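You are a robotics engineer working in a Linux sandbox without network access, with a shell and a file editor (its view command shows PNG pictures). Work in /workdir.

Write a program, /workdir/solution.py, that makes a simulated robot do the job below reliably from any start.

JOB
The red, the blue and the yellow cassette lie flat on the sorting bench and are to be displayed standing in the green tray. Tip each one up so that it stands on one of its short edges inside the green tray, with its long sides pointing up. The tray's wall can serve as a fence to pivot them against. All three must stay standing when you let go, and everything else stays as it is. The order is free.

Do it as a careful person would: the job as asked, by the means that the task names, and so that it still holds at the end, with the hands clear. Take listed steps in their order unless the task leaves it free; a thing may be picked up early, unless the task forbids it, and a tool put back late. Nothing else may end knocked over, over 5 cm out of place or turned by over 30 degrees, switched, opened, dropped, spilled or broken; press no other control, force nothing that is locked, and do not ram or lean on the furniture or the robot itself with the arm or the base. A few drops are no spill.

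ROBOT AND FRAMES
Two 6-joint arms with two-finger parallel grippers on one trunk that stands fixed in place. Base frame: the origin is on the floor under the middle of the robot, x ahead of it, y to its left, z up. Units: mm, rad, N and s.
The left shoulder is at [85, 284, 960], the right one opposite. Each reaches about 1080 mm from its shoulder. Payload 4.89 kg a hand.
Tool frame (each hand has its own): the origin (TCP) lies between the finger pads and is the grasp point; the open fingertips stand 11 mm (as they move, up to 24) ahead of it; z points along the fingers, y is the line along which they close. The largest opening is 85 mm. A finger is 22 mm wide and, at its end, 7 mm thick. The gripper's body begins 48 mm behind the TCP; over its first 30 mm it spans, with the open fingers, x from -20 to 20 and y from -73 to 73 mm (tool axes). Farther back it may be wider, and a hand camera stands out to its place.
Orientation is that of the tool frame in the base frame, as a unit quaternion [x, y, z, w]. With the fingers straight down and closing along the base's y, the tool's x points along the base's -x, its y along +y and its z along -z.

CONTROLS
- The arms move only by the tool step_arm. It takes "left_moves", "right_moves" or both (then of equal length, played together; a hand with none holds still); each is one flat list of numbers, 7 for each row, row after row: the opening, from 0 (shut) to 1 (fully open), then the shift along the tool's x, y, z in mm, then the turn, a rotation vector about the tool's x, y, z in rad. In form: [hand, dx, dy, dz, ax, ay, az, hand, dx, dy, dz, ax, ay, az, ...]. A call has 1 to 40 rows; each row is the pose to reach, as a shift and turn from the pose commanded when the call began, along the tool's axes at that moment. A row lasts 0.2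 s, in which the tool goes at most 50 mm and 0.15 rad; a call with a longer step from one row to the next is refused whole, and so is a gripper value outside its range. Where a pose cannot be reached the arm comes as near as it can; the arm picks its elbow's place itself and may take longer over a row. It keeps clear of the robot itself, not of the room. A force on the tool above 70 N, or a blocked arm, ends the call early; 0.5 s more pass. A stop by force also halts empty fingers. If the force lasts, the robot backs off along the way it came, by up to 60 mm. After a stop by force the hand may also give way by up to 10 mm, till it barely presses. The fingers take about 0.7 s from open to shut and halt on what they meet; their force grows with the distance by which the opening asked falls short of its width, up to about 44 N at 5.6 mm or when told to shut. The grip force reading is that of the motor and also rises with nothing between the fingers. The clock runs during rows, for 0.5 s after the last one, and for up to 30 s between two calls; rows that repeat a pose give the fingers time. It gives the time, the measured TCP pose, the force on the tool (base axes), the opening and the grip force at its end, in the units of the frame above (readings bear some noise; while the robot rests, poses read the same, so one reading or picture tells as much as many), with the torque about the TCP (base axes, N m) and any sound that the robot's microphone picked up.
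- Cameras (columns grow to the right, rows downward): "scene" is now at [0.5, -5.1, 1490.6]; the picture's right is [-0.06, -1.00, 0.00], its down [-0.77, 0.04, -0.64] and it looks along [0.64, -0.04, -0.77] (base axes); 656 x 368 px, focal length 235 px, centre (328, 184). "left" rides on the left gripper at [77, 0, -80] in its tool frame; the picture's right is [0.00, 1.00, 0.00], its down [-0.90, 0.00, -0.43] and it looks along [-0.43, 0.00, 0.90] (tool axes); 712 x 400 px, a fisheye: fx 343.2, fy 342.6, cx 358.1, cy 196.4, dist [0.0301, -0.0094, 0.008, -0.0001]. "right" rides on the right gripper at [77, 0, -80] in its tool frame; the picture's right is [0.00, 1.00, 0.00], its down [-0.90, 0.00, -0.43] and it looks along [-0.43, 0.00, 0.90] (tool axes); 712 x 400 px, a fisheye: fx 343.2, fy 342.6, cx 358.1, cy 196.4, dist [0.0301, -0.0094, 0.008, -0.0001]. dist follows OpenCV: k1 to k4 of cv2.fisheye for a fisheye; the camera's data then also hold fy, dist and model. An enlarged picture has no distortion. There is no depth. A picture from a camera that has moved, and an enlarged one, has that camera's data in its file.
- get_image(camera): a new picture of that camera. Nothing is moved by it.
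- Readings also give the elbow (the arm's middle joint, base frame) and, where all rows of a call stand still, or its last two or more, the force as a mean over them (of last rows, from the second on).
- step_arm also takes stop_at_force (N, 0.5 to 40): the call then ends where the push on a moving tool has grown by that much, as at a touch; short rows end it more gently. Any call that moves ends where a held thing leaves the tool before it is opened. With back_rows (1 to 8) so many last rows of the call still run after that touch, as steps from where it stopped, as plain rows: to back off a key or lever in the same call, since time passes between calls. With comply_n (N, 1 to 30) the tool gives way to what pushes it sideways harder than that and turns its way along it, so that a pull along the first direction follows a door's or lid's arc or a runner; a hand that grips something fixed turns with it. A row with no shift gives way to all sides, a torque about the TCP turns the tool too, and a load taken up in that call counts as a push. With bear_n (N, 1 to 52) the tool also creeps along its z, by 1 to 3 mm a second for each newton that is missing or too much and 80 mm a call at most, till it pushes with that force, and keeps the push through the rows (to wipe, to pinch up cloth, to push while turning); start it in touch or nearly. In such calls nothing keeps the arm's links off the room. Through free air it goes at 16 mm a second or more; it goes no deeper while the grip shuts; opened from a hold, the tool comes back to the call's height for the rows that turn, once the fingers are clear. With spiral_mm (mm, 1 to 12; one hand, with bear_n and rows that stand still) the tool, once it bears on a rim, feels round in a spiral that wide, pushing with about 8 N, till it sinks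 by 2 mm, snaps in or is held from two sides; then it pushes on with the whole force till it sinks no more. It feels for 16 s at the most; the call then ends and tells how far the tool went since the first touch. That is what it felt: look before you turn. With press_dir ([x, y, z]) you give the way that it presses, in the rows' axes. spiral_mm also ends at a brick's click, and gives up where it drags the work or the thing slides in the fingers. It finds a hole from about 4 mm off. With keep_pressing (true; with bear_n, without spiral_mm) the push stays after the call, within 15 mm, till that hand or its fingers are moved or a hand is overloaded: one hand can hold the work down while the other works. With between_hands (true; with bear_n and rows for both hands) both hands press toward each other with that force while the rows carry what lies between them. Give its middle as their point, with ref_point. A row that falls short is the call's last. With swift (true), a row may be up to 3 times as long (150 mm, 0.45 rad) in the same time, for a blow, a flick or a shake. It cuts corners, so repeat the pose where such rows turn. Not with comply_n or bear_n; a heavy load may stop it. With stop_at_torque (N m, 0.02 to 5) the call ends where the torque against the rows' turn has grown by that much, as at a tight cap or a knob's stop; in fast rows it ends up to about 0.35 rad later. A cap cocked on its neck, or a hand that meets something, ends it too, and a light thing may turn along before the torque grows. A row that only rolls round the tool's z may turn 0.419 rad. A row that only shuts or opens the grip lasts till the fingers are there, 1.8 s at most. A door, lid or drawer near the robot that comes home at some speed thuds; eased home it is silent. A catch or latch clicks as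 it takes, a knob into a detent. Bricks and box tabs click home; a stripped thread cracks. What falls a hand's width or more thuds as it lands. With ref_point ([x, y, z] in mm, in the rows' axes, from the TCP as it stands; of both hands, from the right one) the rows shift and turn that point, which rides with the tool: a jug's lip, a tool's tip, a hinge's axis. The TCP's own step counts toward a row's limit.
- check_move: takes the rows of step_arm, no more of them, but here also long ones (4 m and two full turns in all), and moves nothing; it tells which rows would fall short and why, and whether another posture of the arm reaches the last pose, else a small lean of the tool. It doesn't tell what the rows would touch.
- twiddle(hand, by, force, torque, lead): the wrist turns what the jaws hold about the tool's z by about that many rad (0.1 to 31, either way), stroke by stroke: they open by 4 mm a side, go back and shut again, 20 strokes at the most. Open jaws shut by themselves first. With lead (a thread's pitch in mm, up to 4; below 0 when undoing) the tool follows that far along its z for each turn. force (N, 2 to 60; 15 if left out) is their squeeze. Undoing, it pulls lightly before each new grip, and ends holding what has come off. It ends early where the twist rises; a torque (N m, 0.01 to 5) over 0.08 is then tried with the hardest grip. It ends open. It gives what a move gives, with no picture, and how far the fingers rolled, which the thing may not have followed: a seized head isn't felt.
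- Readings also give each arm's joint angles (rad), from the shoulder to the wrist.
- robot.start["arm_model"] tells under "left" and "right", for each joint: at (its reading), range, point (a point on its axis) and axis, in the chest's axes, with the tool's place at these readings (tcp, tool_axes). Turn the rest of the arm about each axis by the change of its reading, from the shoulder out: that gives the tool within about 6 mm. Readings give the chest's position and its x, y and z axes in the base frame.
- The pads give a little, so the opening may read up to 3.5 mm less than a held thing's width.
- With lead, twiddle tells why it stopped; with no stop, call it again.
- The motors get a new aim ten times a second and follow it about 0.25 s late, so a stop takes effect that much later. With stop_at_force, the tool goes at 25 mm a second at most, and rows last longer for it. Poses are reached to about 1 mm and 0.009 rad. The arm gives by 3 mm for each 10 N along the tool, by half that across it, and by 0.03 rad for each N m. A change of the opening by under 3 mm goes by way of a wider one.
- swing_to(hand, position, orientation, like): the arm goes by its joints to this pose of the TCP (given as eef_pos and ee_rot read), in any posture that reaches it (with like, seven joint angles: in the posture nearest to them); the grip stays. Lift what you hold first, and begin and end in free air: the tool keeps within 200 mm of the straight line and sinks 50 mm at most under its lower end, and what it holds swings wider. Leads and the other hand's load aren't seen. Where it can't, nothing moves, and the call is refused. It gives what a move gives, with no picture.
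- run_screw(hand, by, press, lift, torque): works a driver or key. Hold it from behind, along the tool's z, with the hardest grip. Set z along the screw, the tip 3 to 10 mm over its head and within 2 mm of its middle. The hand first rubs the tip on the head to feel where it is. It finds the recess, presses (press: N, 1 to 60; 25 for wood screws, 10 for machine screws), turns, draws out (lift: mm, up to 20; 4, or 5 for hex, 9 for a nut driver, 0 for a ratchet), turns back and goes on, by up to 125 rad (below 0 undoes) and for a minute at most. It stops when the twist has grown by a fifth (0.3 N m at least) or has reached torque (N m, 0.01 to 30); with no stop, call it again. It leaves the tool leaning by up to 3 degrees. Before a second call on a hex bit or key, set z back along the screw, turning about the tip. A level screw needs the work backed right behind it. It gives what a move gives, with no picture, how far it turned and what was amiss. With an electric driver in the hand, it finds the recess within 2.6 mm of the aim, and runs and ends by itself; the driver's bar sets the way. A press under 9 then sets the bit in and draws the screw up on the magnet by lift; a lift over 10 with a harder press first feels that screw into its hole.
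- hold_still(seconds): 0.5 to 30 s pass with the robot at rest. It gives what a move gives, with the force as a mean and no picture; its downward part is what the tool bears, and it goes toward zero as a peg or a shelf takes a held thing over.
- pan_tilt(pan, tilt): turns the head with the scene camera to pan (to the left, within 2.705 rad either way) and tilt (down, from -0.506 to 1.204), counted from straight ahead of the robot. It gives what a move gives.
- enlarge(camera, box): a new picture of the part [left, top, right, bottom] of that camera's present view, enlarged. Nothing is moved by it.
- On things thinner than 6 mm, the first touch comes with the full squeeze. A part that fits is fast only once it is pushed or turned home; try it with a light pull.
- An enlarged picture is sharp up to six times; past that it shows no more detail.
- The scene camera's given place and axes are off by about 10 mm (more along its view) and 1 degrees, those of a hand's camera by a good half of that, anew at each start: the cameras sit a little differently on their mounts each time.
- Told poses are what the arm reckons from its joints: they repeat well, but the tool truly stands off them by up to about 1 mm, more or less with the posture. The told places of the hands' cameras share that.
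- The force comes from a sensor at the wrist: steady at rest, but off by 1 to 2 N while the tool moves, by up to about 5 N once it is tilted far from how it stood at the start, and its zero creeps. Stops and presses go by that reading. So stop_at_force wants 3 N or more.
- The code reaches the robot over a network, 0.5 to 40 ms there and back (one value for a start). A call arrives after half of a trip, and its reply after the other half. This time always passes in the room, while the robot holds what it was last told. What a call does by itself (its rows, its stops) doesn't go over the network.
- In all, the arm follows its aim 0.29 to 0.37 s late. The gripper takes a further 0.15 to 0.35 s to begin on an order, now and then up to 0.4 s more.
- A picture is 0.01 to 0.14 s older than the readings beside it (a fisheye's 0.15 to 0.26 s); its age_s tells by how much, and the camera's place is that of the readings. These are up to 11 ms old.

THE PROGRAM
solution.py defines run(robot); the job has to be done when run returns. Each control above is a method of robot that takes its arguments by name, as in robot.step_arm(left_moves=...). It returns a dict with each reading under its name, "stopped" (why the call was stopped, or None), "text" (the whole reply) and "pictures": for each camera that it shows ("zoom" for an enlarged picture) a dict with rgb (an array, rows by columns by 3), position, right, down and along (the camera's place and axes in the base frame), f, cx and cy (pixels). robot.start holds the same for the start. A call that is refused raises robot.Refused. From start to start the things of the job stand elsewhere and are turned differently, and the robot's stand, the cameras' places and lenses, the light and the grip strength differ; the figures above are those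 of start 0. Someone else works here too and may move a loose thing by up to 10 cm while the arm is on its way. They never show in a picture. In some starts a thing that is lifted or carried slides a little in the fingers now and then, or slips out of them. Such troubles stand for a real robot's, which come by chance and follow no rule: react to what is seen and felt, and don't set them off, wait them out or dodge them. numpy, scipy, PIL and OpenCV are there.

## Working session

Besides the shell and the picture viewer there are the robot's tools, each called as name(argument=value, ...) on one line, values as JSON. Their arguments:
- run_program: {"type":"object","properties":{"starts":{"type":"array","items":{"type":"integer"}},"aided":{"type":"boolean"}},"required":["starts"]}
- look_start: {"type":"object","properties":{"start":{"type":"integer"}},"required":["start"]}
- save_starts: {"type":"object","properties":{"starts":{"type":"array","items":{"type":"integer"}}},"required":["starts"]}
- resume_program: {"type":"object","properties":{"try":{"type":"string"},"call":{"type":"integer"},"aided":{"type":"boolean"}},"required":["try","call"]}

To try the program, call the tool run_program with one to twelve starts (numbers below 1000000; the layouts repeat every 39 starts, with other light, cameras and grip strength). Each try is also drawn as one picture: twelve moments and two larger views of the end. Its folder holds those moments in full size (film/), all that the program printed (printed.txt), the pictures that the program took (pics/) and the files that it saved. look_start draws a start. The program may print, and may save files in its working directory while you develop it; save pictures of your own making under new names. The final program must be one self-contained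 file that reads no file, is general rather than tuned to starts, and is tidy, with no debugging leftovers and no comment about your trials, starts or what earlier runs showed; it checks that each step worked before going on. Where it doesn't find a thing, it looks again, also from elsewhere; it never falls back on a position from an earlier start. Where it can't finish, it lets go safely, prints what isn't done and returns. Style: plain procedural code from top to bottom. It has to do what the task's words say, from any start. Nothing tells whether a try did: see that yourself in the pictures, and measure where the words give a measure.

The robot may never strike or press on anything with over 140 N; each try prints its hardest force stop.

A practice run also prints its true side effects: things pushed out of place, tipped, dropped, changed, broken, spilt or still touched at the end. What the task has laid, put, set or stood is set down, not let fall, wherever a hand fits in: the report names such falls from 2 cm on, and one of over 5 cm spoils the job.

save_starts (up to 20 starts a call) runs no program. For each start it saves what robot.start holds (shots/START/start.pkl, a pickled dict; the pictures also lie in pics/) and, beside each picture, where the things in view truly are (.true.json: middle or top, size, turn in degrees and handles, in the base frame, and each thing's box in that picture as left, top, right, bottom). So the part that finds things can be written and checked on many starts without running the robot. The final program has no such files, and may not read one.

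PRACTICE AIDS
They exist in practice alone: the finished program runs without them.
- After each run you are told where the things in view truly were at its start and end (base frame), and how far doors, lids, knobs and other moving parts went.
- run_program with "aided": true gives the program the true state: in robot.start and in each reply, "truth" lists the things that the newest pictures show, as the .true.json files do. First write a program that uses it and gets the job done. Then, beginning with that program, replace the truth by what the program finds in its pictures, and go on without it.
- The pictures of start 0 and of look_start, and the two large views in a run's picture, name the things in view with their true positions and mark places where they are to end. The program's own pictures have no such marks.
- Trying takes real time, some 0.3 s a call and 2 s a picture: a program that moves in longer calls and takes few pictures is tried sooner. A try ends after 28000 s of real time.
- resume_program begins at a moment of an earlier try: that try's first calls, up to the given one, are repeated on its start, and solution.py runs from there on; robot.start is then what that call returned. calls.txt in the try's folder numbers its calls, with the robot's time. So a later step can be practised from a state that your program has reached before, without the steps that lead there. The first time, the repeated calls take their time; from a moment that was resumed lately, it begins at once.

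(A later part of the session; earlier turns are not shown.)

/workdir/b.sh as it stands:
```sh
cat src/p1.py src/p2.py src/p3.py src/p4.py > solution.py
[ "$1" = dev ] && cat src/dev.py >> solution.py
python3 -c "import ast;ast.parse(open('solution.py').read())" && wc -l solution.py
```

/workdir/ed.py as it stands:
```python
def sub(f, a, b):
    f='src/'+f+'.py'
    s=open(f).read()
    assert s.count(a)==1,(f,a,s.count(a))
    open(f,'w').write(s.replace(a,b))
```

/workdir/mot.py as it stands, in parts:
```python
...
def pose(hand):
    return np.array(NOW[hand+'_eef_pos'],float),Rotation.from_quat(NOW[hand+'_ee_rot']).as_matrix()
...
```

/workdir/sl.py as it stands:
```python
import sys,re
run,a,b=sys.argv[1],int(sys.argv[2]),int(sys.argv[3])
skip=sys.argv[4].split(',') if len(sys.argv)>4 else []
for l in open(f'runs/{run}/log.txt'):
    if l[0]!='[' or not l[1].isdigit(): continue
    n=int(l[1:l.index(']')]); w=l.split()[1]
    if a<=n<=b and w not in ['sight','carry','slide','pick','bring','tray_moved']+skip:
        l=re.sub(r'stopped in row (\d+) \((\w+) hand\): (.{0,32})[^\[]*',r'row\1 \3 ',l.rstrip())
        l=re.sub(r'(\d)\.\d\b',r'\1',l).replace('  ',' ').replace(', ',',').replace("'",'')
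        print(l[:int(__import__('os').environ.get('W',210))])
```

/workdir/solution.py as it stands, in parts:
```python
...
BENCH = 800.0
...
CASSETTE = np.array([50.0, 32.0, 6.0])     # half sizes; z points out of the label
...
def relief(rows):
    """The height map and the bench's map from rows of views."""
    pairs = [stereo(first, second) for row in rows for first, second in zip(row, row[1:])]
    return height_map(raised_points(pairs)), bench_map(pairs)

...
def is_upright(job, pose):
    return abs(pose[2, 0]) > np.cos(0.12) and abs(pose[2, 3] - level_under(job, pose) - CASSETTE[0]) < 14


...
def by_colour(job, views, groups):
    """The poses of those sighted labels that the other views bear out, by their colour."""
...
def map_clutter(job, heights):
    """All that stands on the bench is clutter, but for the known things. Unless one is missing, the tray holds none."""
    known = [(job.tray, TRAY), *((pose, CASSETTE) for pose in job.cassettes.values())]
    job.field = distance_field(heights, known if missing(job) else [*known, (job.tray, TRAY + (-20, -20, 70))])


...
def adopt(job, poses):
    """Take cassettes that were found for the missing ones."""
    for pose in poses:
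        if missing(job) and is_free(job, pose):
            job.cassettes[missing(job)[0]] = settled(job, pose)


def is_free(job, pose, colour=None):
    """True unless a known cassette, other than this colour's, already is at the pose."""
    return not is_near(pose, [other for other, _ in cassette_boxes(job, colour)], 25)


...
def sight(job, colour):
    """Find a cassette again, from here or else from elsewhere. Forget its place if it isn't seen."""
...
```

run_program(starts=[18,29,34,35,36,38], aided=true)

```text
start 18: the program ran to its end; ended at 1578 s after 1298 calls; force stops 0; side effects: none; picture: runs/025_start18/film.png
truly, at the start (base frame, mm): cassette middle [840.0, 259.0, 806.0], turned 99.0 degrees; sell tray top [757.0, 37.0, 804.0], turned -1.0 degrees; cassette middle [741.0, -229.0, 806.0], turned 152.0 degrees; cassette middle [978.0, -6.0, 806.0], turned 7.0 degrees; tray middle [757.0, 37.0, 825.0], turned -1.0 degrees; battery tester contact slider middle [987.0, -275.0, 837.0], slid to 0.0 (shut 0.0, open 13.0); battery middle [950.0, -390.0, 825.0], turned -33.0 degrees; battery middle [950.0, -426.0, 825.0], turned -56.0 degrees; battery tester middle [1010.0, -240.0, 825.0], turned -90.0 degrees; battery middle [990.0, -390.0, 825.0], turned -71.0 degrees; battery middle [950.0, -462.0, 825.0], turned -47.0 degrees; battery middle [990.0, -426.0, 825.0], turned -59.0 degrees; battery middle [990.0, -462.0, 825.0], turned -23.0 degrees
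truly, at the end (base frame, mm): cassette middle [839.0, 272.0, 850.0], turned -1.0 degrees; sell tray top [757.0, 37.0, 804.0], turned -1.0 degrees; cassette middle [829.0, 52.0, 854.0], turned 157.0 degrees; cassette middle [755.0, 0.0, 854.0], turned -178.0 degrees
truly, parts that move: battery tester contact slider slides from 0 (shut) to 13 (open) mm: 0 at the start, 0 to 0 on the way, 0 at the end; hinged disc case lid turns from 0 (shut) to 120 (open) degrees: -0 at the start, -0 to -0 on the way, -0 at the end; disc cleaner lid turns from 0 (shut) to 100 (open) degrees: -0 at the start, -0 to -0 on the way, -0 at the end; disc cleaner crank turns from 0 (shut) to 360 (open) degrees: 0 at the start, 0 to 0 on the way, 0 at the end; cassette rewinder lid turns from 0 (shut) to 100 (open) degrees: -0 at the start, -0 to -0 on the way, -0 at the end; cassette rewinder crank turns from 0 (shut) to 360 (open) degrees: 0 at the start, 0 to 0 on the way, 0 at the end; mantel clock second hand turns from 0 (shut) to 360 (open) degrees: 0 at the start, 0 to 0 on the way, 0 at the end; mantel clock winding key turns from 0 (shut) to 360 (open) degrees: 0 at the start, 0 to 0 on the way, 0 at the end
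Not done: the red cassette does not stand in the tray.
survey3 tilts (1.37,2mm,1deg) pick-y LETFALL survey3 tilts0@10 DROP slide-y pick-y set (1.26,1mm,1deg) pick-r LETFALL survey3 tilts11@12 TOPPLE-r (1.35,2mm,1deg) pick-r set (1.64,1mm,1deg) pick-b LETFALL resting3 survey3 tilts74@36 pick-y set MADEROOM noroom resting5 survey3 tilts74@36/90@50 pick-b noheld set MADEROOM TOPPLE-r TOPPLE-r noroom resting0 resting0 resting0 resting0 survey2 tilts90@50/0@10/90@50 resting0 resting0 resting0 resting0 survey2 tilts90@50/0@10/90@50 pick-b set (1.67,1mm,1deg) pick-y set resting1 survey3 tilts90@50 resting0 resting1 survey3 tilts90@50

start 29: the program ran to its end; ended at 666 s after 583 calls; force stops 0; side effects: none; picture: runs/025_start29/film.png
truly, at the start (base frame, mm): cassette middle [784.0, 380.0, 806.0], turned -67.0 degrees; sell tray top [701.0, 94.0, 804.0], turned -176.0 degrees; cassette middle [738.0, -318.0, 806.0], turned 103.0 degrees; cassette middle [815.0, -176.0, 806.0], turned 135.0 degrees; tray middle [701.0, 94.0, 825.0], turned -176.0 degrees; battery tester contact slider middle [937.0, -275.0, 837.0], slid to 0.0 (shut 0.0, open 13.0); battery middle [900.0, -390.0, 825.0], turned -33.0 degrees; battery tester middle [960.0, -240.0, 825.0], turned -90.0 degrees; battery middle [900.0, -426.0, 825.0], turned -56.0 degrees; battery middle [940.0, -390.0, 825.0], turned -71.0 degrees; battery middle [900.0, -462.0, 825.0], turned -47.0 degrees
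truly, at the end (base frame, mm): cassette middle [682.0, 72.0, 854.0], turned 144.0 degrees; sell tray top [701.0, 94.0, 804.0], turned -176.0 degrees; cassette middle [642.0, 125.0, 854.0], turned 178.0 degrees; cassette middle [751.0, 132.0, 854.0], turned 144.0 degrees
truly, parts that move: battery tester contact slider slides from 0 (shut) to 13 (open) mm: 0 at the start, 0 to 0 on the way, 0 at the end; hinged disc case lid turns from 0 (shut) to 120 (open) degrees: -0 at the start, -0 to -0 on the way, -0 at the end; disc cleaner crank turns from 0 (shut) to 360 (open) degrees: 0 at the start, 0 to 0 on the way, 0 at the end; disc cleaner lid turns from 0 (shut) to 100 (open) degrees: -0 at the start, -0 to -0 on the way, -0 at the end; cassette rewinder lid turns from 0 (shut) to 100 (open) degrees: -0 at the start, -0 to -0 on the way, -0 at the end; cassette rewinder crank turns from 0 (shut) to 360 (open) degrees: 0 at the start, 0 to 0 on the way, 0 at the end; music box lid turns from 0 (shut) to 100 (open) degrees: -0 at the start, -0 to -0 on the way, -0 at the end; music box crank turns from 0 (shut) to 360 (open) degrees: 0 at the start, 0 to 0 on the way, 0 at the end
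survey3 tilts (1.65,2mm,1deg) pick-y LETFALL resting4 survey3 tilts90@50 (1.70,2mm,0deg) pick-y set (1.63,3mm,1deg) pick-r LETFALL resting2 survey3 tilts90@36 TOPPLE-r pick-r noheld set (1.28,1mm,1deg) pick-b LETFALL resting3 survey3 tilts90@50 (1.35,2mm,1deg) pick-b noheld set

start 34: the program ran to its end; ended at 2235 s after 1588 calls; force stops 0; side effects: none; picture: runs/025_start34/film.png
truly, at the start (base frame, mm): cassette middle [887.0, 237.0, 806.0], turned 43.0 degrees; sell tray top [799.0, 4.0, 804.0], turned 30.0 degrees; cassette middle [710.0, -344.0, 806.0], turned 138.0 degrees; cassette middle [1011.0, -3.0, 806.0], turned 93.0 degrees; hinged disc case lid middle [984.0, 430.0, 809.0], turned to -0.0 degrees (shut 0.0, open 120.0); hinged disc case middle [985.0, 430.0, 804.0], turned -90.0 degrees; tray middle [799.0, 4.0, 825.0], turned 30.0 degrees; cassette rewinder lid middle [1027.0, 170.0, 879.0], turned to -0.0 degrees (shut 0.0, open 100.0); cassette rewinder middle [1030.0, 170.0, 837.0], turned -90.0 degrees
truly, at the end (base frame, mm): cassette middle [792.0, 67.0, 822.0], turned 23.0 degrees; sell tray top [799.0, 4.0, 804.0], turned 30.0 degrees; cassette middle [803.0, -33.0, 817.0], turned 59.0 degrees; cassette middle [791.0, 39.0, 810.0], turned -153.0 degrees
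truly, parts that move: hinged disc case lid turns from 0 (shut) to 120 (open) degrees: -0 at the start, -0 to -0 on the way, -0 at the end; cassette rewinder lid turns from 0 (shut) to 100 (open) degrees: -0 at the start, -0 to -0 on the way, -0 at the end; disc cleaner lid turns from 0 (shut) to 100 (open) degrees: -0 at the start, -0 to -0 on the way, -0 at the end; disc cleaner crank turns from 0 (shut) to 360 (open) degrees: 0 at the start, 0 to 0 on the way, 0 at the end; cassette rewinder crank turns from 0 (shut) to 360 (open) degrees: 0 at the start, 0 to 0 on the way, 0 at the end; battery tester contact slider slides from 0 (shut) to 13 (open) mm: 0 at the start, 0 to 0 on the way, 0 at the end; mantel clock second hand turns from 0 (shut) to 360 (open) degrees: 0 at the start, 0 to 0 on the way, 0 at the end; mantel clock winding key turns from 0 (shut) to 360 (open) degrees: 0 at the start, 0 to 0 on the way, 0 at the end
Not done: the red cassette does not stand in the tray.
Not done: the yellow cassette does not stand in the tray.
Not done: the blue cassette does not stand in the tray.
survey3 tilts slide-y (1.22,3mm,1deg) pick-y LETFALL survey3 tilts0@10 DROP slide-y pick-y set (1.35,1mm,0deg) pick-r LETFALL UNSEEN-y resting0 resting0 resting1 resting0 survey2 tilts180@22/180@10 resting2 survey3 tilts180@22/180@10 noroom resting2 resting0 resting0 resting0 survey2 tilts180@22/180@10 resting2 resting0 resting0 resting0 survey2 tilts180@22/180@10 UNSEEN-r slide-r resting0 resting0 resting0 resting0 survey1 tilts180@22/180@10 resting2 resting0 resting0 resting0 survey2 tilts180@22/180@10 UNSEEN-r slide-r resting2 resting0 resting0 resting0 survey2 tilts180@22/180@10 resting2 resting0 resting0 resting0 survey2 tilts180@22/180@10 UNSEEN-r slide-r (1.75,2mm,1deg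) pick-b LETFALL

start 35: the program ran to its end; ended at 613 s after 548 calls; force stops 0; side effects: none; picture: runs/025_start35/film.png
truly, at the start (base frame, mm): cassette middle [791.0, 479.0, 806.0], turned 12.0 degrees; sell tray top [789.0, 59.0, 804.0], turned -87.0 degrees; cassette middle [718.0, -367.0, 806.0], turned -24.0 degrees; cassette middle [987.0, -94.0, 806.0], turned 30.0 degrees; battery tester contact slider middle [937.0, -275.0, 837.0], slid to 0.0 (shut 0.0, open 13.0); tray middle [789.0, 59.0, 825.0], turned -87.0 degrees; battery middle [900.0, -390.0, 825.0], turned -33.0 degrees; battery tester middle [960.0, -240.0, 825.0], turned -90.0 degrees; battery middle [900.0, -426.0, 825.0], turned -56.0 degrees; battery middle [940.0, -390.0, 825.0], turned -71.0 degrees; battery middle [900.0, -462.0, 825.0], turned -47.0 degrees; battery middle [940.0, -426.0, 825.0], turned -59.0 degrees; hinged disc case lid middle [934.0, 430.0, 809.0], turned to -0.0 degrees (shut 0.0, open 120.0); hinged disc case middle [935.0, 430.0, 804.0], turned -90.0 degrees; battery middle [940.0, -462.0, 825.0], turned -23.0 degrees; cassette rewinder lid middle [977.0, 170.0, 879.0], turned to -0.0 degrees (shut 0.0, open 100.0)
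truly, at the end (base frame, mm): cassette middle [788.0, 22.0, 854.0], turned 107.0 degrees; sell tray top [789.0, 59.0, 804.0], turned -87.0 degrees; cassette middle [732.0, 92.0, 854.0], turned 107.0 degrees; cassette middle [838.0, 96.0, 854.0], turned -73.0 degrees
truly, parts that move: battery tester contact slider slides from 0 (shut) to 13 (open) mm: 0 at the start, 0 to 0 on the way, 0 at the end; hinged disc case lid turns from 0 (shut) to 120 (open) degrees: -0 at the start, -0 to -0 on the way, -0 at the end; cassette rewinder lid turns from 0 (shut) to 100 (open) degrees: -0 at the start, -0 to -0 on the way, -0 at the end; disc cleaner crank turns from 0 (shut) to 360 (open) degrees: 0 at the start, 0 to 0 on the way, 0 at the end; disc cleaner lid turns from 0 (shut) to 100 (open) degrees: -0 at the start, -0 to -0 on the way, -0 at the end; cassette rewinder crank turns from 0 (shut) to 360 (open) degrees: 0 at the start, 0 to 0 on the way, 0 at the end; music box lid turns from 0 (shut) to 100 (open) degrees: -0 at the start, -0 to -0 on the way, -0 at the end; music box crank turns from 0 (shut) to 360 (open) degrees: 0 at the start, 0 to 0 on the way, 0 at the end
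survey3 tilts slide-y (1.65,1mm,1deg) pick-y LETFALL resting5 survey3 tilts pick-y set (1.26,3mm,1deg) pick-r LETFALL resting4 survey3 tilts90@50 (1.72,3mm,1deg) pick-r set (1.79,2mm,0deg) pick-b DROP LETFALL survey3 tilts (1.83,2mm,1deg) pick-b noheld set

start 36: the program ran to its end; ended at 639 s after 562 calls; force stops 0; side effects: none; picture: runs/025_start36/film.png
truly, at the start (base frame, mm): cassette middle [646.0, 315.0, 806.0], turned 176.0 degrees; sell tray top [783.0, 13.0, 804.0], turned -179.0 degrees; cassette middle [820.0, -285.0, 806.0], turned -71.0 degrees; cassette middle [1047.0, -105.0, 806.0], turned -96.0 degrees; battery middle [900.0, -390.0, 825.0], turned -33.0 degrees; battery tester contact slider middle [937.0, -275.0, 837.0], slid to 0.0 (shut 0.0, open 13.0); battery middle [900.0, -426.0, 825.0], turned -56.0 degrees; battery middle [900.0, -462.0, 825.0], turned -47.0 degrees; tray middle [783.0, 13.0, 825.0], turned -179.0 degrees; battery middle [940.0, -390.0, 825.0], turned -71.0 degrees; cassette rewinder lid middle [977.0, 170.0, 879.0], turned to -0.0 degrees (shut 0.0, open 100.0); battery middle [940.0, -426.0, 825.0], turned -59.0 degrees; battery tester middle [960.0, -240.0, 825.0], turned -90.0 degrees; hinged disc case lid middle [934.0, 430.0, 809.0], turned to -0.0 degrees (shut 0.0, open 120.0); battery middle [940.0, -462.0, 825.0], turned -23.0 degrees; cassette rewinder middle [980.0, 170.0, 837.0], turned -90.0 degrees
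truly, at the end (base frame, mm): cassette middle [728.0, 48.0, 854.0], turned -176.0 degrees; sell tray top [783.0, 13.0, 804.0], turned -179.0 degrees; cassette middle [783.0, -22.0, 854.0], turned -127.0 degrees; cassette middle [856.0, 34.0, 854.0], turned 53.0 degrees
truly, parts that move: battery tester contact slider slides from 0 (shut) to 13 (open) mm: 0 at the start, 0 to 0 on the way, 0 at the end; cassette rewinder lid turns from 0 (shut) to 100 (open) degrees: -0 at the start, -0 to -0 on the way, -0 at the end; hinged disc case lid turns from 0 (shut) to 120 (open) degrees: -0 at the start, -0 to -0 on the way, -0 at the end; cassette rewinder crank turns from 0 (shut) to 360 (open) degrees: 0 at the start, 0 to 0 on the way, 0 at the end; disc cleaner crank turns from 0 (shut) to 360 (open) degrees: 0 at the start, 0 to 0 on the way, 0 at the end; disc cleaner lid turns from 0 (shut) to 100 (open) degrees: -0 at the start, -0 to -0 on the way, -0 at the end; mantel clock winding key turns from 0 (shut) to 360 (open) degrees: 0 at the start, 0 to 0 on the way, 0 at the end; music box lid turns from 0 (shut) to 100 (open) degrees: -0 at the start, -0 to -0 on the way, -0 at the end
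survey3 tilts slide-y (1.47,0mm,1deg) pick-y LETFALL survey3 tilts0@10 slide-y pick-y set (1.50,2mm,2deg) pick-b LETFALL resting3 survey3 tilts90@50 (1.69,2mm,1deg) pick-b set (1.37,2mm,1deg) pick-r LETFALL resting2 survey3 tilts90@50 (1.71,2mm,1deg) pick-r noheld set

start 38: the program ran to its end; ended at 768 s after 681 calls; force stops 0; side effects: none; picture: runs/025_start38/film.png
truly, at the start (base frame, mm): cassette middle [708.0, 236.0, 806.0], turned 65.0 degrees; sell tray top [698.0, 54.0, 804.0], turned 179.0 degrees; cassette middle [705.0, -155.0, 806.0], turned 32.0 degrees; cassette middle [930.0, 10.0, 806.0], turned -156.0 degrees; tray middle [698.0, 54.0, 825.0], turned 179.0 degrees; hinged disc case lid middle [934.0, 430.0, 809.0], turned to -0.0 degrees (shut 0.0, open 120.0); hinged disc case middle [935.0, 430.0, 804.0], turned -90.0 degrees; cassette rewinder lid middle [977.0, 170.0, 879.0], turned to -0.0 degrees (shut 0.0, open 100.0)
truly, at the end (base frame, mm): cassette middle [694.0, 91.0, 854.0], turned 161.0 degrees; sell tray top [698.0, 54.0, 804.0], turned 179.0 degrees; cassette middle [643.0, 92.0, 854.0], turned -70.0 degrees; cassette middle [769.0, 90.0, 854.0], turned 110.0 degrees
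truly, parts that move: hinged disc case lid turns from 0 (shut) to 120 (open) degrees: -0 at the start, -0 to -0 on the way, -0 at the end; cassette rewinder lid turns from 0 (shut) to 100 (open) degrees: -0 at the start, -0 to -0 on the way, -0 at the end; disc cleaner crank turns from 0 (shut) to 360 (open) degrees: 0 at the start, 0 to 0 on the way, 0 at the end; disc cleaner lid turns from 0 (shut) to 100 (open) degrees: -0 at the start, -0 to -0 on the way, -0 at the end; cassette rewinder crank turns from 0 (shut) to 360 (open) degrees: 0 at the start, 0 to 0 on the way, 0 at the end; battery tester contact slider slides from 0 (shut) to 13 (open) mm: 0 at the start, 0 to 0 on the way, 0 at the end; music box lid turns from 0 (shut) to 100 (open) degrees: -0 at the start, -0 to -0 on the way, -0 at the end; music box crank turns from 0 (shut) to 360 (open) degrees: 0 at the start, 0 to 0 on the way, 0 at the end
survey3 tilts NOPICK-y NOPICK-y (1.51,2mm,1deg) pick-y LETFALL resting3 survey3 tilts180@10 pick-y set (1.19,1mm,0deg) pick-r LETFALL resting3 survey3 tilts (1.25,2mm,1deg) pick-b LETFALL resting3 survey3 tilts90@50 NOPICK-b (1.32,4mm,1deg) pick-b noheld set pick-r noheld set UNSEEN-r resting3 survey3 tilts
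```

```bash
cd /workdir; W=200 python3 sl.py 025_start18 420 1300 stop,held_pose,approach,look,ring,find_resting,set_down | cut -c1-200 | sed 's/\[array.*//' | head -70
```

```text
[493] find_near  yellow -> None
[498] find_near  yellow -> <813,69,852 yaw12 xz89 zz0.01>
[499] find_near  red -> <756,12,811 yaw-91 xz0 zz-0.11>
[516] survey {yellow: <813,69,854 yaw12 xz90 zz0.00>,red: <756,12,811 yaw-91 xz0 zz-0.11>,blue: <734,12,836 yaw89 xz-0 zz0.28>} <757,35,825 yaw-1 xz0 zz1.00> 
[516]  truth {(754,-1,854): 90,(734,14,836): 74,(811,70,854): 90}
[516] plan_grasp red -> (left,<741,41,809 yaw-136 xz-4 zz0.08>,-20)
[516] plan_topple red -> None
[516] plan_grasp yellow -> (left,<800,61,883 yaw-150 xz-45 zz-0.71>,23)
[519] find_near  yellow -> <811,70,852 yaw31 xz89 zz0.00>
[538] find_near  yellow -> <788,282,849 yaw-30 xz90 zz0.00>
[538] make_room <756,12,811 yaw-91 xz0 zz-0.11> -> True
[538] plan_grasp red -> (left,<741,41,809 yaw-136 xz-4 zz0.08>,-20)
[538] plan_topple red -> None
[538] make_room <756,12,811 yaw-91 xz0 zz-0.11> -> False
[538] survey from view 137
[621] find_near  yellow -> None
[626] find_near  yellow -> <790,283,846 yaw40 xz88 zz0.02>
[645] survey {yellow: <790,283,850 yaw40 xz90 zz0.00>,red: <734,12,835 yaw89 xz-0 zz0.29>,blue: <755,-1,854 yaw79 xz-90 zz0.00>} <758,35,825 yaw-1 xz0 zz1.00> 
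[645]  truth {(754,-1,854): 90,(734,14,836): 74,(788,283,850): 90}
[645] plan_grasp red -> (left,<719,41,840 yaw-134 xz12 zz-0.20>,-20)
[645] plan_topple red -> None
[645] plan_grasp blue -> (left,<764,-2,893 yaw-1 xz-10 zz-0.98>,14)
[652] find_near  blue -> <751,-1,849 yaw20 xz-89 zz0.02>
[673] find_near  blue -> <839,270,848 yaw-77 xz-89 zz-0.00>
[673] make_room <734,12,835 yaw89 xz-0 zz0.29> -> True
[673] plan_grasp red -> (left,<719,41,840 yaw-134 xz12 zz-0.20>,-20)
[673] plan_topple red -> (left,0,arr(2,4,4),<694,13,810 yaw90 xz0 zz1.00>)
[678] find_near  red -> None
[681] find_near  red -> <729,9,828 yaw92 xz-8 zz0.35>
[681] plan_grasp red -> (left,<713,38,829 yaw-132 xz20 zz-0.15>,-20)
[681] plan_topple red -> (left,0,arr(2,4,4),<697,9,810 yaw98 xz0 zz1.00>)
[684] find_near  red -> <697,4,721 yaw19 xz68 zz-0.37>
[684] plan_grasp red -> (left,<693,6,754 yaw-171 xz-23 zz-0.91>,-20)
[684] plan_topple red -> None
[684] make_room <697,4,721 yaw19 xz68 zz-0.37> -> False
[684] survey from view 177
[769] find_near  yellow -> None
[774] find_near  yellow -> <791,284,847 yaw34 xz88 zz0.02>
[849] survey {yellow: <791,284,850 yaw34 xz90 zz0.00>,blue: <733,13,810 yaw97 xz0 zz1.00>} <758,35,825 yaw179 xz0 zz1.00> 
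[849]  truth {(839,272,850): 90,(733,15,810): 0,(788,283,850): 90}
[849] survey from view 226
[934] find_near  yellow -> None
[939] find_near  yellow -> <791,284,847 yaw33 xz88 zz0.02>
[1014] survey {yellow: <791,284,850 yaw33 xz90 zz0.00>,blue: <733,13,810 yaw97 xz0 zz1.00>} <757,35,825 yaw-1 xz0 zz1.00> 
[1014]  truth {(839,272,850): 90,(733,15,810): 0,(788,283,850): 90}
[1014] plan_grasp blue -> (left,<735,-0,826 yaw97 xz30 zz-0.87>,14)
[1021] find_near  blue -> <732,14,810 yaw97 xz-0 zz1.00>
[1040] find_near  blue -> <830,51,853 yaw-7 xz-89 zz-0.01>
[1040] plan_grasp yellow -> (left,<776,284,879 yaw179 xz-45 zz-0.71>,26)
[1043] find_near  yellow -> <788,282,848 yaw-5 xz89 zz0.01>
[1063] find_near  yellow -> <755,-1,853 yaw37 xz89 zz0.00>
[1063] survey from view 284
[1146] find_near  yellow -> None
[1149] find_near  yellow -> <756,-1,852 yaw-13 xz89 zz0.01>
[1150] find_near  blue -> <833,51,851 yaw-179 xz-89 zz0.01>
[1169] survey {yellow: <756,-1,854 yaw-13 xz90 zz0.00>,blue: <833,51,854 yaw-179 xz-90 zz0.00>,red: <829,32,834 yaw-92 xz0 zz-0.03>} <757,35,825 yaw-1 xz0 zz1.00> 
[1169]  truth {(839,272,850): 90,(829,52,854): 90,(755,0,854): 90}
[1169] plan_grasp red -> (left,<814,62,834 yaw-137 xz-1 zz0.02>,-20)
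[1169] plan_topple red -> None
[1169] survey from view 318
[1254] find_near  yellow -> None
[1257] find_near  yellow -> <756,-1,853 yaw-24 xz89 zz0.01>
[1258] find_near  blue -> <834,50,851 yaw171 xz-89 zz0.01>
[1296] survey {yellow: <756,-1,854 yaw-24 xz90 zz0.00>,blue: <834,50,854 yaw171 xz-90 zz0.00>,red: <871,38,830 yaw-91 xz4 zz0.74>} <757,35,825 yaw179 xz0 zz1.00> 
[1296]  truth {(839,272,850): 90,(829,52,854): 90,(755,0,854): 90}
```

```bash
cd /workdir && W=200 python3 sl.py 025_start34 420 1000 stop,held_pose,approach,ring,set_down | cut -c1-170 | sed 's/\[array.*//; s/\[(c.*//' | head -48
```

```text
[425] find_resting (,,,,,) arr(2,) -> (<792,38,810 yaw27 xz-0 zz1.00>)
[444] find_resting (,,,,,) arr(2,) -> ()
[444] survey {blue: <710,-343,806 yaw138 xz0 zz1.00>,red: <792,38,810 yaw27 xz0 zz1.00>} <799,3,825 yaw30 xz0 zz1.00> 
[444]  truth {(793,61,822): 180,(710,-344,806): 0,(791,39,810): 180}
[444] survey from view 114
[549] find_resting (,,,,,) arr(2,) -> (<792,38,810 yaw27 xz-0 zz1.00>,<767,46,812 yaw117 xz2 zz1.00>)
[549] survey {blue: <710,-343,806 yaw138 xz0 zz1.00>,red: <792,38,810 yaw27 xz0 zz1.00>,yellow: <767,46,810 yaw117 xz0 zz1.00>} <799,3,825 yaw30 xz0 zz1.00> 
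[549]  truth {(793,61,822): 180,(710,-344,806): 0,(791,39,810): 180}
[549] plan_grasp red -> (left,<772,28,826 yaw27 xz25 zz-0.91>,-7)
[549] plan_slide red -> None
[549] make_room <792,38,810 yaw27 xz0 zz1.00> -> False
[549] survey from view 145
[654] find_resting (,,,,,) arr(2,) -> (<792,39,810 yaw27 xz-0 zz1.00>,<792,38,810 yaw27 xz-0 zz1.00>)
[673] find_resting (,,,,,) arr(2,) -> ()
[692] find_resting (,,,,,) arr(2,) -> ()
[711] find_resting (,,,,,) arr(2,) -> ()
[711] survey {blue: <710,-343,806 yaw138 xz0 zz1.00>,red: <792,39,810 yaw27 xz0 zz1.00>} <800,3,825 yaw30 xz0 zz1.00> 
[711]  truth {(793,61,822): 180,(710,-344,806): 0,(791,39,810): 180}
[711] survey from view 191
[816] find_resting (,,,,,) arr(2,) -> (<792,38,810 yaw27 xz-0 zz1.00>,<792,38,810 yaw27 xz-0 zz1.00>)
[835] find_resting (,,,,,) arr(2,) -> ()
[854] find_resting (,,,,,) arr(2,) -> ()
[873] find_resting (,,,,,) arr(2,) -> ()
[873] survey {blue: <710,-343,806 yaw138 xz0 zz1.00>,red: <792,38,810 yaw27 xz0 zz1.00>} <800,3,825 yaw30 xz0 zz1.00> 
[873]  truth {(793,61,822): 180,(710,-344,806): 0,(791,39,810): 180}
[873] plan_grasp red -> (left,<773,28,826 yaw27 xz25 zz-0.91>,-7)
[873] plan_slide red -> (right,70,arr(9,4,4),<817,38,810 yaw72 xz0 zz1.00>)
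[878] look #237 right <790,45,903 yaw-73 xz24 zz-0.91> 70 
[878] find_near  red -> None
[881] look #238 right <810,-29,1036 yaw-75 xz-14 zz-0.97> 70 
[881] find_near  red -> None
[884] look #239 right <742,87,1037 yaw135 xz-14 zz-0.97> 70 
[884] find_near  red -> None
[887] look #240 right <742,-10,1037 yaw-135 xz-14 zz-0.97> 70 
[887] find_near  red -> None
[887] survey from view 241
[992] find_resting (,,,,,) arr(2,) -> ()
```

```bash
cd /workdir && python3 - <<'E'
from ed import sub
sub('p2','''def match_plane(view, edges, plane, count, size=288):''','''def lowest(poses):
    """How high a cassette's lowest corner is over the bench."""
    return poses[..., 2, 3] - abs(poses[..., 2, :3]) @ CASSETTE - BENCH


def match_plane(view, edges, plane, count, size=288):''')
sub('p2','''    rests = -8 < pose[2, 3] - abs(pose[2, :3]) @ CASSETTE - BENCH < 19
''','''    rests = -8 < lowest(pose) < 19
''')
sub('p3','''    lowest = poses[:, 2, 3] - abs(poses[:, 2, :3]) @ CASSETTE - BENCH
''','''    lift = lowest(poses)
''')
sub('p3','''np.where(on_the_spot & (lowest > -1), 30, 2 * lowest + 8)''','''np.where(on_the_spot & (lift > -1), 30, 2 * lift + 8)''')
sub('p3','''np.maximum(lowest, 0) / 40''','''np.maximum(lift, 0) / 40''')
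sub('p4','''    fits = [(pose, surety) for pose, surety in fits if surety >= 1 and is_free(job, pose, colour)]
''','''    fits = [(pose, surety) for pose, surety in fits
            if surety >= 1 and -14 < lowest(pose) < 25 and is_free(job, pose, colour)]
''')
sub('p4','''    job.cassettes = {colour: pose for colour, pose in job.cassettes.items() if is_upright(job, pose)}
    labelled = by_colour(job, views, groups)
    standing = [colour for colour in job.cassettes if colour not in labelled]
    job.cassettes.update(labelled)
    heights, job.bench = relief(rows)
    map_clutter(job, heights)
    for colour in standing:
        sight(job, colour)
''','''    job.cassettes = upright = {colour: pose for colour, pose in job.cassettes.items() if is_upright(job, pose)}
    labelled = by_colour(job, views, groups)
    job.cassettes = upright | labelled
    adopt(job, upright.values())
    heights, job.bench = relief(rows)
    map_clutter(job, heights)
    for colour in [colour for colour in job.cassettes if colour not in labelled]:
        sight(job, colour)
''')
E
grep -n "lowest" src/p?.py; sh b.sh; sed -n '/^def survey(job)/,/^def by_colour/p' solution.py; sh b.sh dev
```

```text
src/p2.py:174:def lowest(poses):
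src/p2.py:175:    """How high a cassette's lowest corner is over the bench."""
src/p2.py:292:    rests = -8 < lowest(pose) < 19
src/p3.py:142:    """Poses of the empty hand along the lowest way through joint space that keeps clear, and its room."""
src/p3.py:160:    """The leaning hand whose fingertips' lowest edge is at (x, 0, height)."""
src/p3.py:304:    lift = lowest(poses)
src/p4.py:218:            if surety >= 1 and -14 < lowest(pose) < 25 and is_free(job, pose, colour)]
1474 solution.py
def survey(job):
    """Look over the whole bench for the tray, the cassettes and the clutter."""
    rows = survey_views(job)
    views = [view for row in rows for view in row]
    groups = find_lying(views, "label")
    sure = [group for group in groups[:3] if len(group) > 2]
    if len(sure) > job.calibrated_on:
        job.mount, job.calibrated_on = calibrate(sure), len(sure)
        for view in views:
            view["pose"] = view["told"] @ job.mount[view["hand"]]
    tray = find_tray(views)
    if tray is None:
        return
    job.tray = tray
    job.cassettes = upright = {colour: pose for colour, pose in job.cassettes.items() if is_upright(job, pose)}
    labelled = by_colour(job, views, groups)
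    job.cassettes = upright | labelled
    adopt(job, upright.values())
    heights, job.bench = relief(rows)
    map_clutter(job, heights)
    for colour in [colour for colour in job.cassettes if colour not in labelled]:
        sight(job, colour)
    if missing(job):
        search(job, views)
        map_clutter(job, heights)


def by_colour(job, views, groups):
1596 solution.py
```

run_program(starts=[1015,2042,3090,4146,5160,6214])

```text
start 1015: the program ran to its end; ended at 225 s after 208 calls; force stops 0; side effects: none; picture: runs/026_start1015/film.png
truly, at the start (base frame, mm): cassette middle [654.0, 268.0, 806.0], turned 166.0 degrees; sell tray top [750.0, -41.0, 804.0], turned -131.0 degrees; cassette middle [786.0, -365.0, 806.0], turned 170.0 degrees; cassette middle [974.0, -11.0, 806.0], turned 15.0 degrees; tray middle [750.0, -41.0, 825.0], turned -131.0 degrees; battery tester contact slider middle [937.0, -275.0, 837.0], slid to 0.0 (shut 0.0, open 13.0); battery middle [900.0, -390.0, 825.0], turned -33.0 degrees; battery middle [900.0, -426.0, 825.0], turned -56.0 degrees; battery middle [940.0, -390.0, 825.0], turned -71.0 degrees; battery middle [900.0, -462.0, 825.0], turned -47.0 degrees; battery tester middle [960.0, -240.0, 825.0], turned -90.0 degrees; battery middle [940.0, -426.0, 825.0], turned -59.0 degrees
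truly, at the end (base frame, mm): cassette middle [731.0, 22.0, 854.0], turned 143.0 degrees; sell tray top [750.0, -41.0, 804.0], turned -131.0 degrees; cassette middle [725.0, -74.0, 854.0], turned -126.0 degrees; cassette middle [809.0, -50.0, 854.0], turned -127.0 degrees
truly, parts that move: battery tester contact slider slides from 0 (shut) to 13 (open) mm: 0 at the start, 0 to 0 on the way, 0 at the end; hinged disc case lid turns from 0 (shut) to 120 (open) degrees: -0 at the start, -0 to -0 on the way, -0 at the end; disc cleaner crank turns from 0 (shut) to 360 (open) degrees: 0 at the start, 0 to 0 on the way, 0 at the end; disc cleaner lid turns from 0 (shut) to 100 (open) degrees: -0 at the start, -0 to -0 on the way, -0 at the end; cassette rewinder lid turns from 0 (shut) to 100 (open) degrees: -0 at the start, -0 to -0 on the way, -0 at the end; cassette rewinder crank turns from 0 (shut) to 360 (open) degrees: 0 at the start, 0 to 0 on the way, 0 at the end; music box lid turns from 0 (shut) to 100 (open) degrees: -0 at the start, -0 to -0 on the way, -0 at the end; music box crank turns from 0 (shut) to 360 (open) degrees: 0 at the start, 0 to 0 on the way, 0 at the end
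survey3 slide-y slide-y (1.46,4mm,1deg) pick-y set (1.69,3mm,1deg) pick-b noheld set (1.36,2mm,1deg) pick-r noheld set

start 2042: the program ran to its end; ended at 200 s after 175 calls; force stops 0; side effects: none; picture: runs/026_start2042/film.png
truly, at the start (base frame, mm): cassette middle [785.0, 488.0, 806.0], turned 42.0 degrees; sell tray top [723.0, 60.0, 804.0], turned -15.0 degrees; cassette middle [806.0, -170.0, 806.0], turned -90.0 degrees; cassette middle [947.0, -50.0, 806.0], turned 59.0 degrees; tray middle [723.0, 60.0, 825.0], turned -15.0 degrees; hinged disc case lid middle [934.0, 430.0, 809.0], turned to -0.0 degrees (shut 0.0, open 120.0); cassette rewinder lid middle [977.0, 170.0, 879.0], turned to -0.0 degrees (shut 0.0, open 100.0); hinged disc case middle [935.0, 430.0, 804.0], turned -90.0 degrees; cassette rewinder middle [980.0, 170.0, 837.0], turned -90.0 degrees
truly, at the end (base frame, mm): cassette middle [678.0, 110.0, 854.0], turned -104.0 degrees; sell tray top [723.0, 60.0, 804.0], turned -15.0 degrees; cassette middle [713.0, 25.0, 854.0], turned 97.0 degrees; cassette middle [783.0, 81.0, 854.0], turned -83.0 degrees
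truly, parts that move: hinged disc case lid turns from 0 (shut) to 120 (open) degrees: -0 at the start, -0 to -0 on the way, -0 at the end; cassette rewinder lid turns from 0 (shut) to 100 (open) degrees: -0 at the start, -0 to -0 on the way, -0 at the end; disc cleaner crank turns from 0 (shut) to 360 (open) degrees: 0 at the start, 0 to 0 on the way, 0 at the end; disc cleaner lid turns from 0 (shut) to 100 (open) degrees: -0 at the start, -0 to -0 on the way, -0 at the end; cassette rewinder crank turns from 0 (shut) to 360 (open) degrees: 0 at the start, 0 to 0 on the way, 0 at the end; mantel clock second hand turns from 0 (shut) to 360 (open) degrees: 0 at the start, 0 to 0 on the way, 0 at the end; mantel clock winding key turns from 0 (shut) to 360 (open) degrees: 0 at the start, 0 to 0 on the way, 0 at the end; battery tester contact slider slides from 0 (shut) to 13 (open) mm: 0 at the start, 0 to 0 on the way, 0 at the end
survey3 (1.07,1mm,2deg) pick-y set (1.18,2mm,0deg) pick-b set (1.58,2mm,2deg) pick-r noheld set

start 3090: the program ran to its end; ended at 269 s after 223 calls; force stops 0; side effects: none; picture: runs/026_start3090/film.png
truly, at the start (base frame, mm): cassette middle [810.0, 399.0, 806.0], turned 160.0 degrees; sell tray top [833.0, -30.0, 804.0], turned -92.0 degrees; cassette middle [815.0, -315.0, 806.0], turned -132.0 degrees; cassette middle [1032.0, -155.0, 806.0], turned -116.0 degrees
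truly, at the end (base frame, mm): cassette middle [829.0, -65.0, 854.0], turned 59.0 degrees; sell tray top [833.0, -30.0, 804.0], turned -92.0 degrees; cassette middle [780.0, 8.0, 854.0], turned 59.0 degrees; cassette middle [908.0, 4.0, 854.0], turned 59.0 degrees
truly, parts that move: disc cleaner lid turns from 0 (shut) to 100 (open) degrees: -0 at the start, -0 to -0 on the way, -0 at the end; hinged disc case lid turns from 0 (shut) to 120 (open) degrees: -0 at the start, -0 to -0 on the way, -0 at the end; disc cleaner crank turns from 0 (shut) to 360 (open) degrees: 0 at the start, 0 to 0 on the way, 0 at the end; cassette rewinder lid turns from 0 (shut) to 100 (open) degrees: -0 at the start, -0 to -0 on the way, -0 at the end; cassette rewinder crank turns from 0 (shut) to 360 (open) degrees: 0 at the start, 0 to 0 on the way, 0 at the end; mantel clock winding key turns from 0 (shut) to 360 (open) degrees: 0 at the start, 0 to 0 on the way, 0 at the end; battery tester contact slider slides from 0 (shut) to 13 (open) mm: 0 at the start, 0 to 0 on the way, 0 at the end; music box lid turns from 0 (shut) to 100 (open) degrees: -0 at the start, -0 to -0 on the way, -0 at the end
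survey3 slide-y (1.58,1mm,1deg) pick-y set NOPICK-b NOPICK-b (1.18,1mm,1deg) pick-r set (1.38,1mm,0deg) pick-b noheld set

start 4146: the program ran to its end; ended at 197 s after 175 calls; force stops 0; side effects: none; picture: runs/026_start4146/film.png
truly, at the start (base frame, mm): cassette middle [640.0, 355.0, 806.0], turned -173.0 degrees; sell tray top [725.0, 124.0, 804.0], turned 177.0 degrees; cassette middle [660.0, -146.0, 806.0], turned 102.0 degrees; cassette middle [825.0, -150.0, 806.0], turned 143.0 degrees; tray middle [725.0, 124.0, 825.0], turned 177.0 degrees; battery middle [900.0, -340.0, 825.0], turned -33.0 degrees; battery middle [900.0, -376.0, 825.0], turned -56.0 degrees; battery tester contact slider middle [937.0, -225.0, 837.0], slid to 0.0 (shut 0.0, open 13.0); battery middle [900.0, -412.0, 825.0], turned -47.0 degrees; battery middle [940.0, -340.0, 825.0], turned -71.0 degrees; battery middle [940.0, -376.0, 825.0], turned -59.0 degrees
truly, at the end (base frame, mm): cassette middle [672.0, 162.0, 854.0], turned -178.0 degrees; sell tray top [725.0, 124.0, 804.0], turned 177.0 degrees; cassette middle [722.0, 89.0, 854.0], turned -89.0 degrees; cassette middle [779.0, 158.0, 854.0], turned 91.0 degrees
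truly, parts that move: battery tester contact slider slides from 0 (shut) to 13 (open) mm: 0 at the start, 0 to 0 on the way, 0 at the end; hinged disc case lid turns from 0 (shut) to 120 (open) degrees: -0 at the start, -0 to -0 on the way, -0 at the end; disc cleaner crank turns from 0 (shut) to 360 (open) degrees: 0 at the start, 0 to 0 on the way, 0 at the end; disc cleaner lid turns from 0 (shut) to 100 (open) degrees: -0 at the start, -0 to -0 on the way, -0 at the end; cassette rewinder lid turns from 0 (shut) to 100 (open) degrees: -0 at the start, -0 to -0 on the way, -0 at the end; cassette rewinder crank turns from 0 (shut) to 360 (open) degrees: 0 at the start, 0 to 0 on the way, 0 at the end; mantel clock winding key turns from 0 (shut) to 360 (open) degrees: 0 at the start, 0 to 0 on the way, 0 at the end; music box crank turns from 0 (shut) to 360 (open) degrees: 0 at the start, 0 to 0 on the way, 0 at the end
survey3 (1.66,1mm,1deg) pick-y set (1.31,3mm,2deg) pick-b set (1.29,2mm,1deg) pick-r noheld set

start 5160: the program ran to its end; ended at 222 s after 194 calls; force stops 0; side effects: none; picture: runs/026_start5160/film.png
truly, at the start (base frame, mm): cassette middle [640.0, 355.0, 806.0], turned -173.0 degrees; sell tray top [725.0, 124.0, 804.0], turned 177.0 degrees; cassette middle [660.0, -146.0, 806.0], turned 102.0 degrees; cassette middle [825.0, -150.0, 806.0], turned 143.0 degrees; tray middle [725.0, 124.0, 825.0], turned 177.0 degrees; cassette rewinder lid middle [977.0, 220.0, 879.0], turned to -0.0 degrees (shut 0.0, open 100.0)
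truly, at the end (base frame, mm): cassette middle [670.0, 163.0, 854.0], turned 180.0 degrees; sell tray top [725.0, 124.0, 804.0], turned 177.0 degrees; cassette middle [721.0, 89.0, 854.0], turned -89.0 degrees; cassette middle [781.0, 157.0, 854.0], turned 91.0 degrees
truly, parts that move: cassette rewinder lid turns from 0 (shut) to 100 (open) degrees: -0 at the start, -0 to -0 on the way, -0 at the end; hinged disc case lid turns from 0 (shut) to 120 (open) degrees: -0 at the start, -0 to -0 on the way, -0 at the end; disc cleaner crank turns from 0 (shut) to 360 (open) degrees: 0 at the start, 0 to 0 on the way, 0 at the end; disc cleaner lid turns from 0 (shut) to 100 (open) degrees: -0 at the start, -0 to -0 on the way, -0 at the end; cassette rewinder crank turns from 0 (shut) to 360 (open) degrees: 0 at the start, 0 to 0 on the way, 0 at the end; battery tester contact slider slides from 0 (shut) to 13 (open) mm: 0 at the start, 0 to 0 on the way, 0 at the end; mantel clock winding key turns from 0 (shut) to 360 (open) degrees: 0 at the start, 0 to 0 on the way, 0 at the end; music box crank turns from 0 (shut) to 360 (open) degrees: 0 at the start, 0 to 0 on the way, 0 at the end
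survey3 (1.50,1mm,1deg) pick-y set (1.48,1mm,2deg) pick-b set NOPICK-r NOPICK-r (1.29,1mm,1deg) pick-r noheld set

start 6214: the program ran to its end; ended at 320 s after 295 calls; force stops 0; side effects: none; picture: runs/026_start6214/film.png
truly, at the start (base frame, mm): cassette middle [642.0, 366.0, 806.0], turned 98.0 degrees; sell tray top [755.0, 143.0, 804.0], turned 95.0 degrees; cassette middle [677.0, -226.0, 806.0], turned 32.0 degrees; cassette middle [957.0, -48.0, 806.0], turned -164.0 degrees; tray middle [755.0, 143.0, 825.0], turned 95.0 degrees; battery tester contact slider middle [937.0, -225.0, 837.0], slid to 0.0 (shut 0.0, open 13.0); battery middle [900.0, -340.0, 825.0], turned -33.0 degrees; battery middle [900.0, -376.0, 825.0], turned -56.0 degrees
truly, at the end (base frame, mm): cassette middle [700.0, 173.0, 854.0], turned 128.0 degrees; sell tray top [755.0, 143.0, 804.0], turned 95.0 degrees; cassette middle [757.0, 107.0, 854.0], turned -52.0 degrees; cassette middle [788.0, 180.0, 854.0], turned 127.0 degrees
truly, parts that move: battery tester contact slider slides from 0 (shut) to 13 (open) mm: 0 at the start, 0 to 0 on the way, 0 at the end; hinged disc case lid turns from 0 (shut) to 120 (open) degrees: -0 at the start, -0 to -0 on the way, -0 at the end; disc cleaner crank turns from 0 (shut) to 360 (open) degrees: 0 at the start, 0 to 0 on the way, 0 at the end; disc cleaner lid turns from 0 (shut) to 100 (open) degrees: -0 at the start, -0 to -0 on the way, -0 at the end; cassette rewinder lid turns from 0 (shut) to 100 (open) degrees: -0 at the start, -0 to -0 on the way, -0 at the end; cassette rewinder crank turns from 0 (shut) to 360 (open) degrees: 0 at the start, 0 to 0 on the way, 0 at the end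; mantel clock winding key turns from 0 (shut) to 360 (open) degrees: 0 at the start, 0 to 0 on the way, 0 at the end; music box crank turns from 0 (shut) to 360 (open) degrees: 0 at the start, 0 to 0 on the way, 0 at the end
survey3 (1.58,2mm,1deg) pick-y noheld set (1.36,2mm,2deg) pick-b set (1.40,3mm,1deg) pick-r DROP survey3 (1.36,3mm,1deg) pick-r noheld set
```

```bash
cd /workdir; ls runs | tail -7; sh b.sh; awk 'length>120{print FNR": "length}' solution.py; grep -n "print(\|open(\|pickle\|truth" solution.py; grep -n "#" solution.py
```

```text
025_start38
026_start1015
026_start2042
026_start3090
026_start4146
026_start5160
026_start6214
1474 solution.py
1474:        print(f"Not done: the {colour} cassette does not stand in the tray.")
22:TRAY = np.array([113.4, 103.4, 25.0])      # half sizes at the rim
23:CASSETTE = np.array([50.0, 32.0, 6.0])     # half sizes; z points out of the label
27:CAMERA = np.array([77.0, 0.0, -80.0])      # in the tool frame
28:OVER_RIM = 70.0                            # a cassette comes in this high over the tray's floor
29:MOST_STEPS, MOST_SURVEYS = 18, 10          # a cassette is given up after so many
34:# ---------------------------------------------------------------- geometry
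102:# ---------------------------------------------------------------- pictures
153:# ---------------------------------------------------------------- edge models
154:# A model has a row (x, y, z, nx, ny, channel) for each edge point; n points to the darker side.
155:# Channels: 0 brightest colour, 1 whiteness, 2 greenness.
268:# ---------------------------------------------------------------- finding things
462:# ---------------------------------------------------------------- heights
537:# ---------------------------------------------------------------- the arms
596:# ---------------------------------------------------------------- room to move
667:# ---------------------------------------------------------------- plans
987:# ---------------------------------------------------------------- moves
1060:# ---------------------------------------------------------------- looking
1272:# ---------------------------------------------------------------- the steps
```

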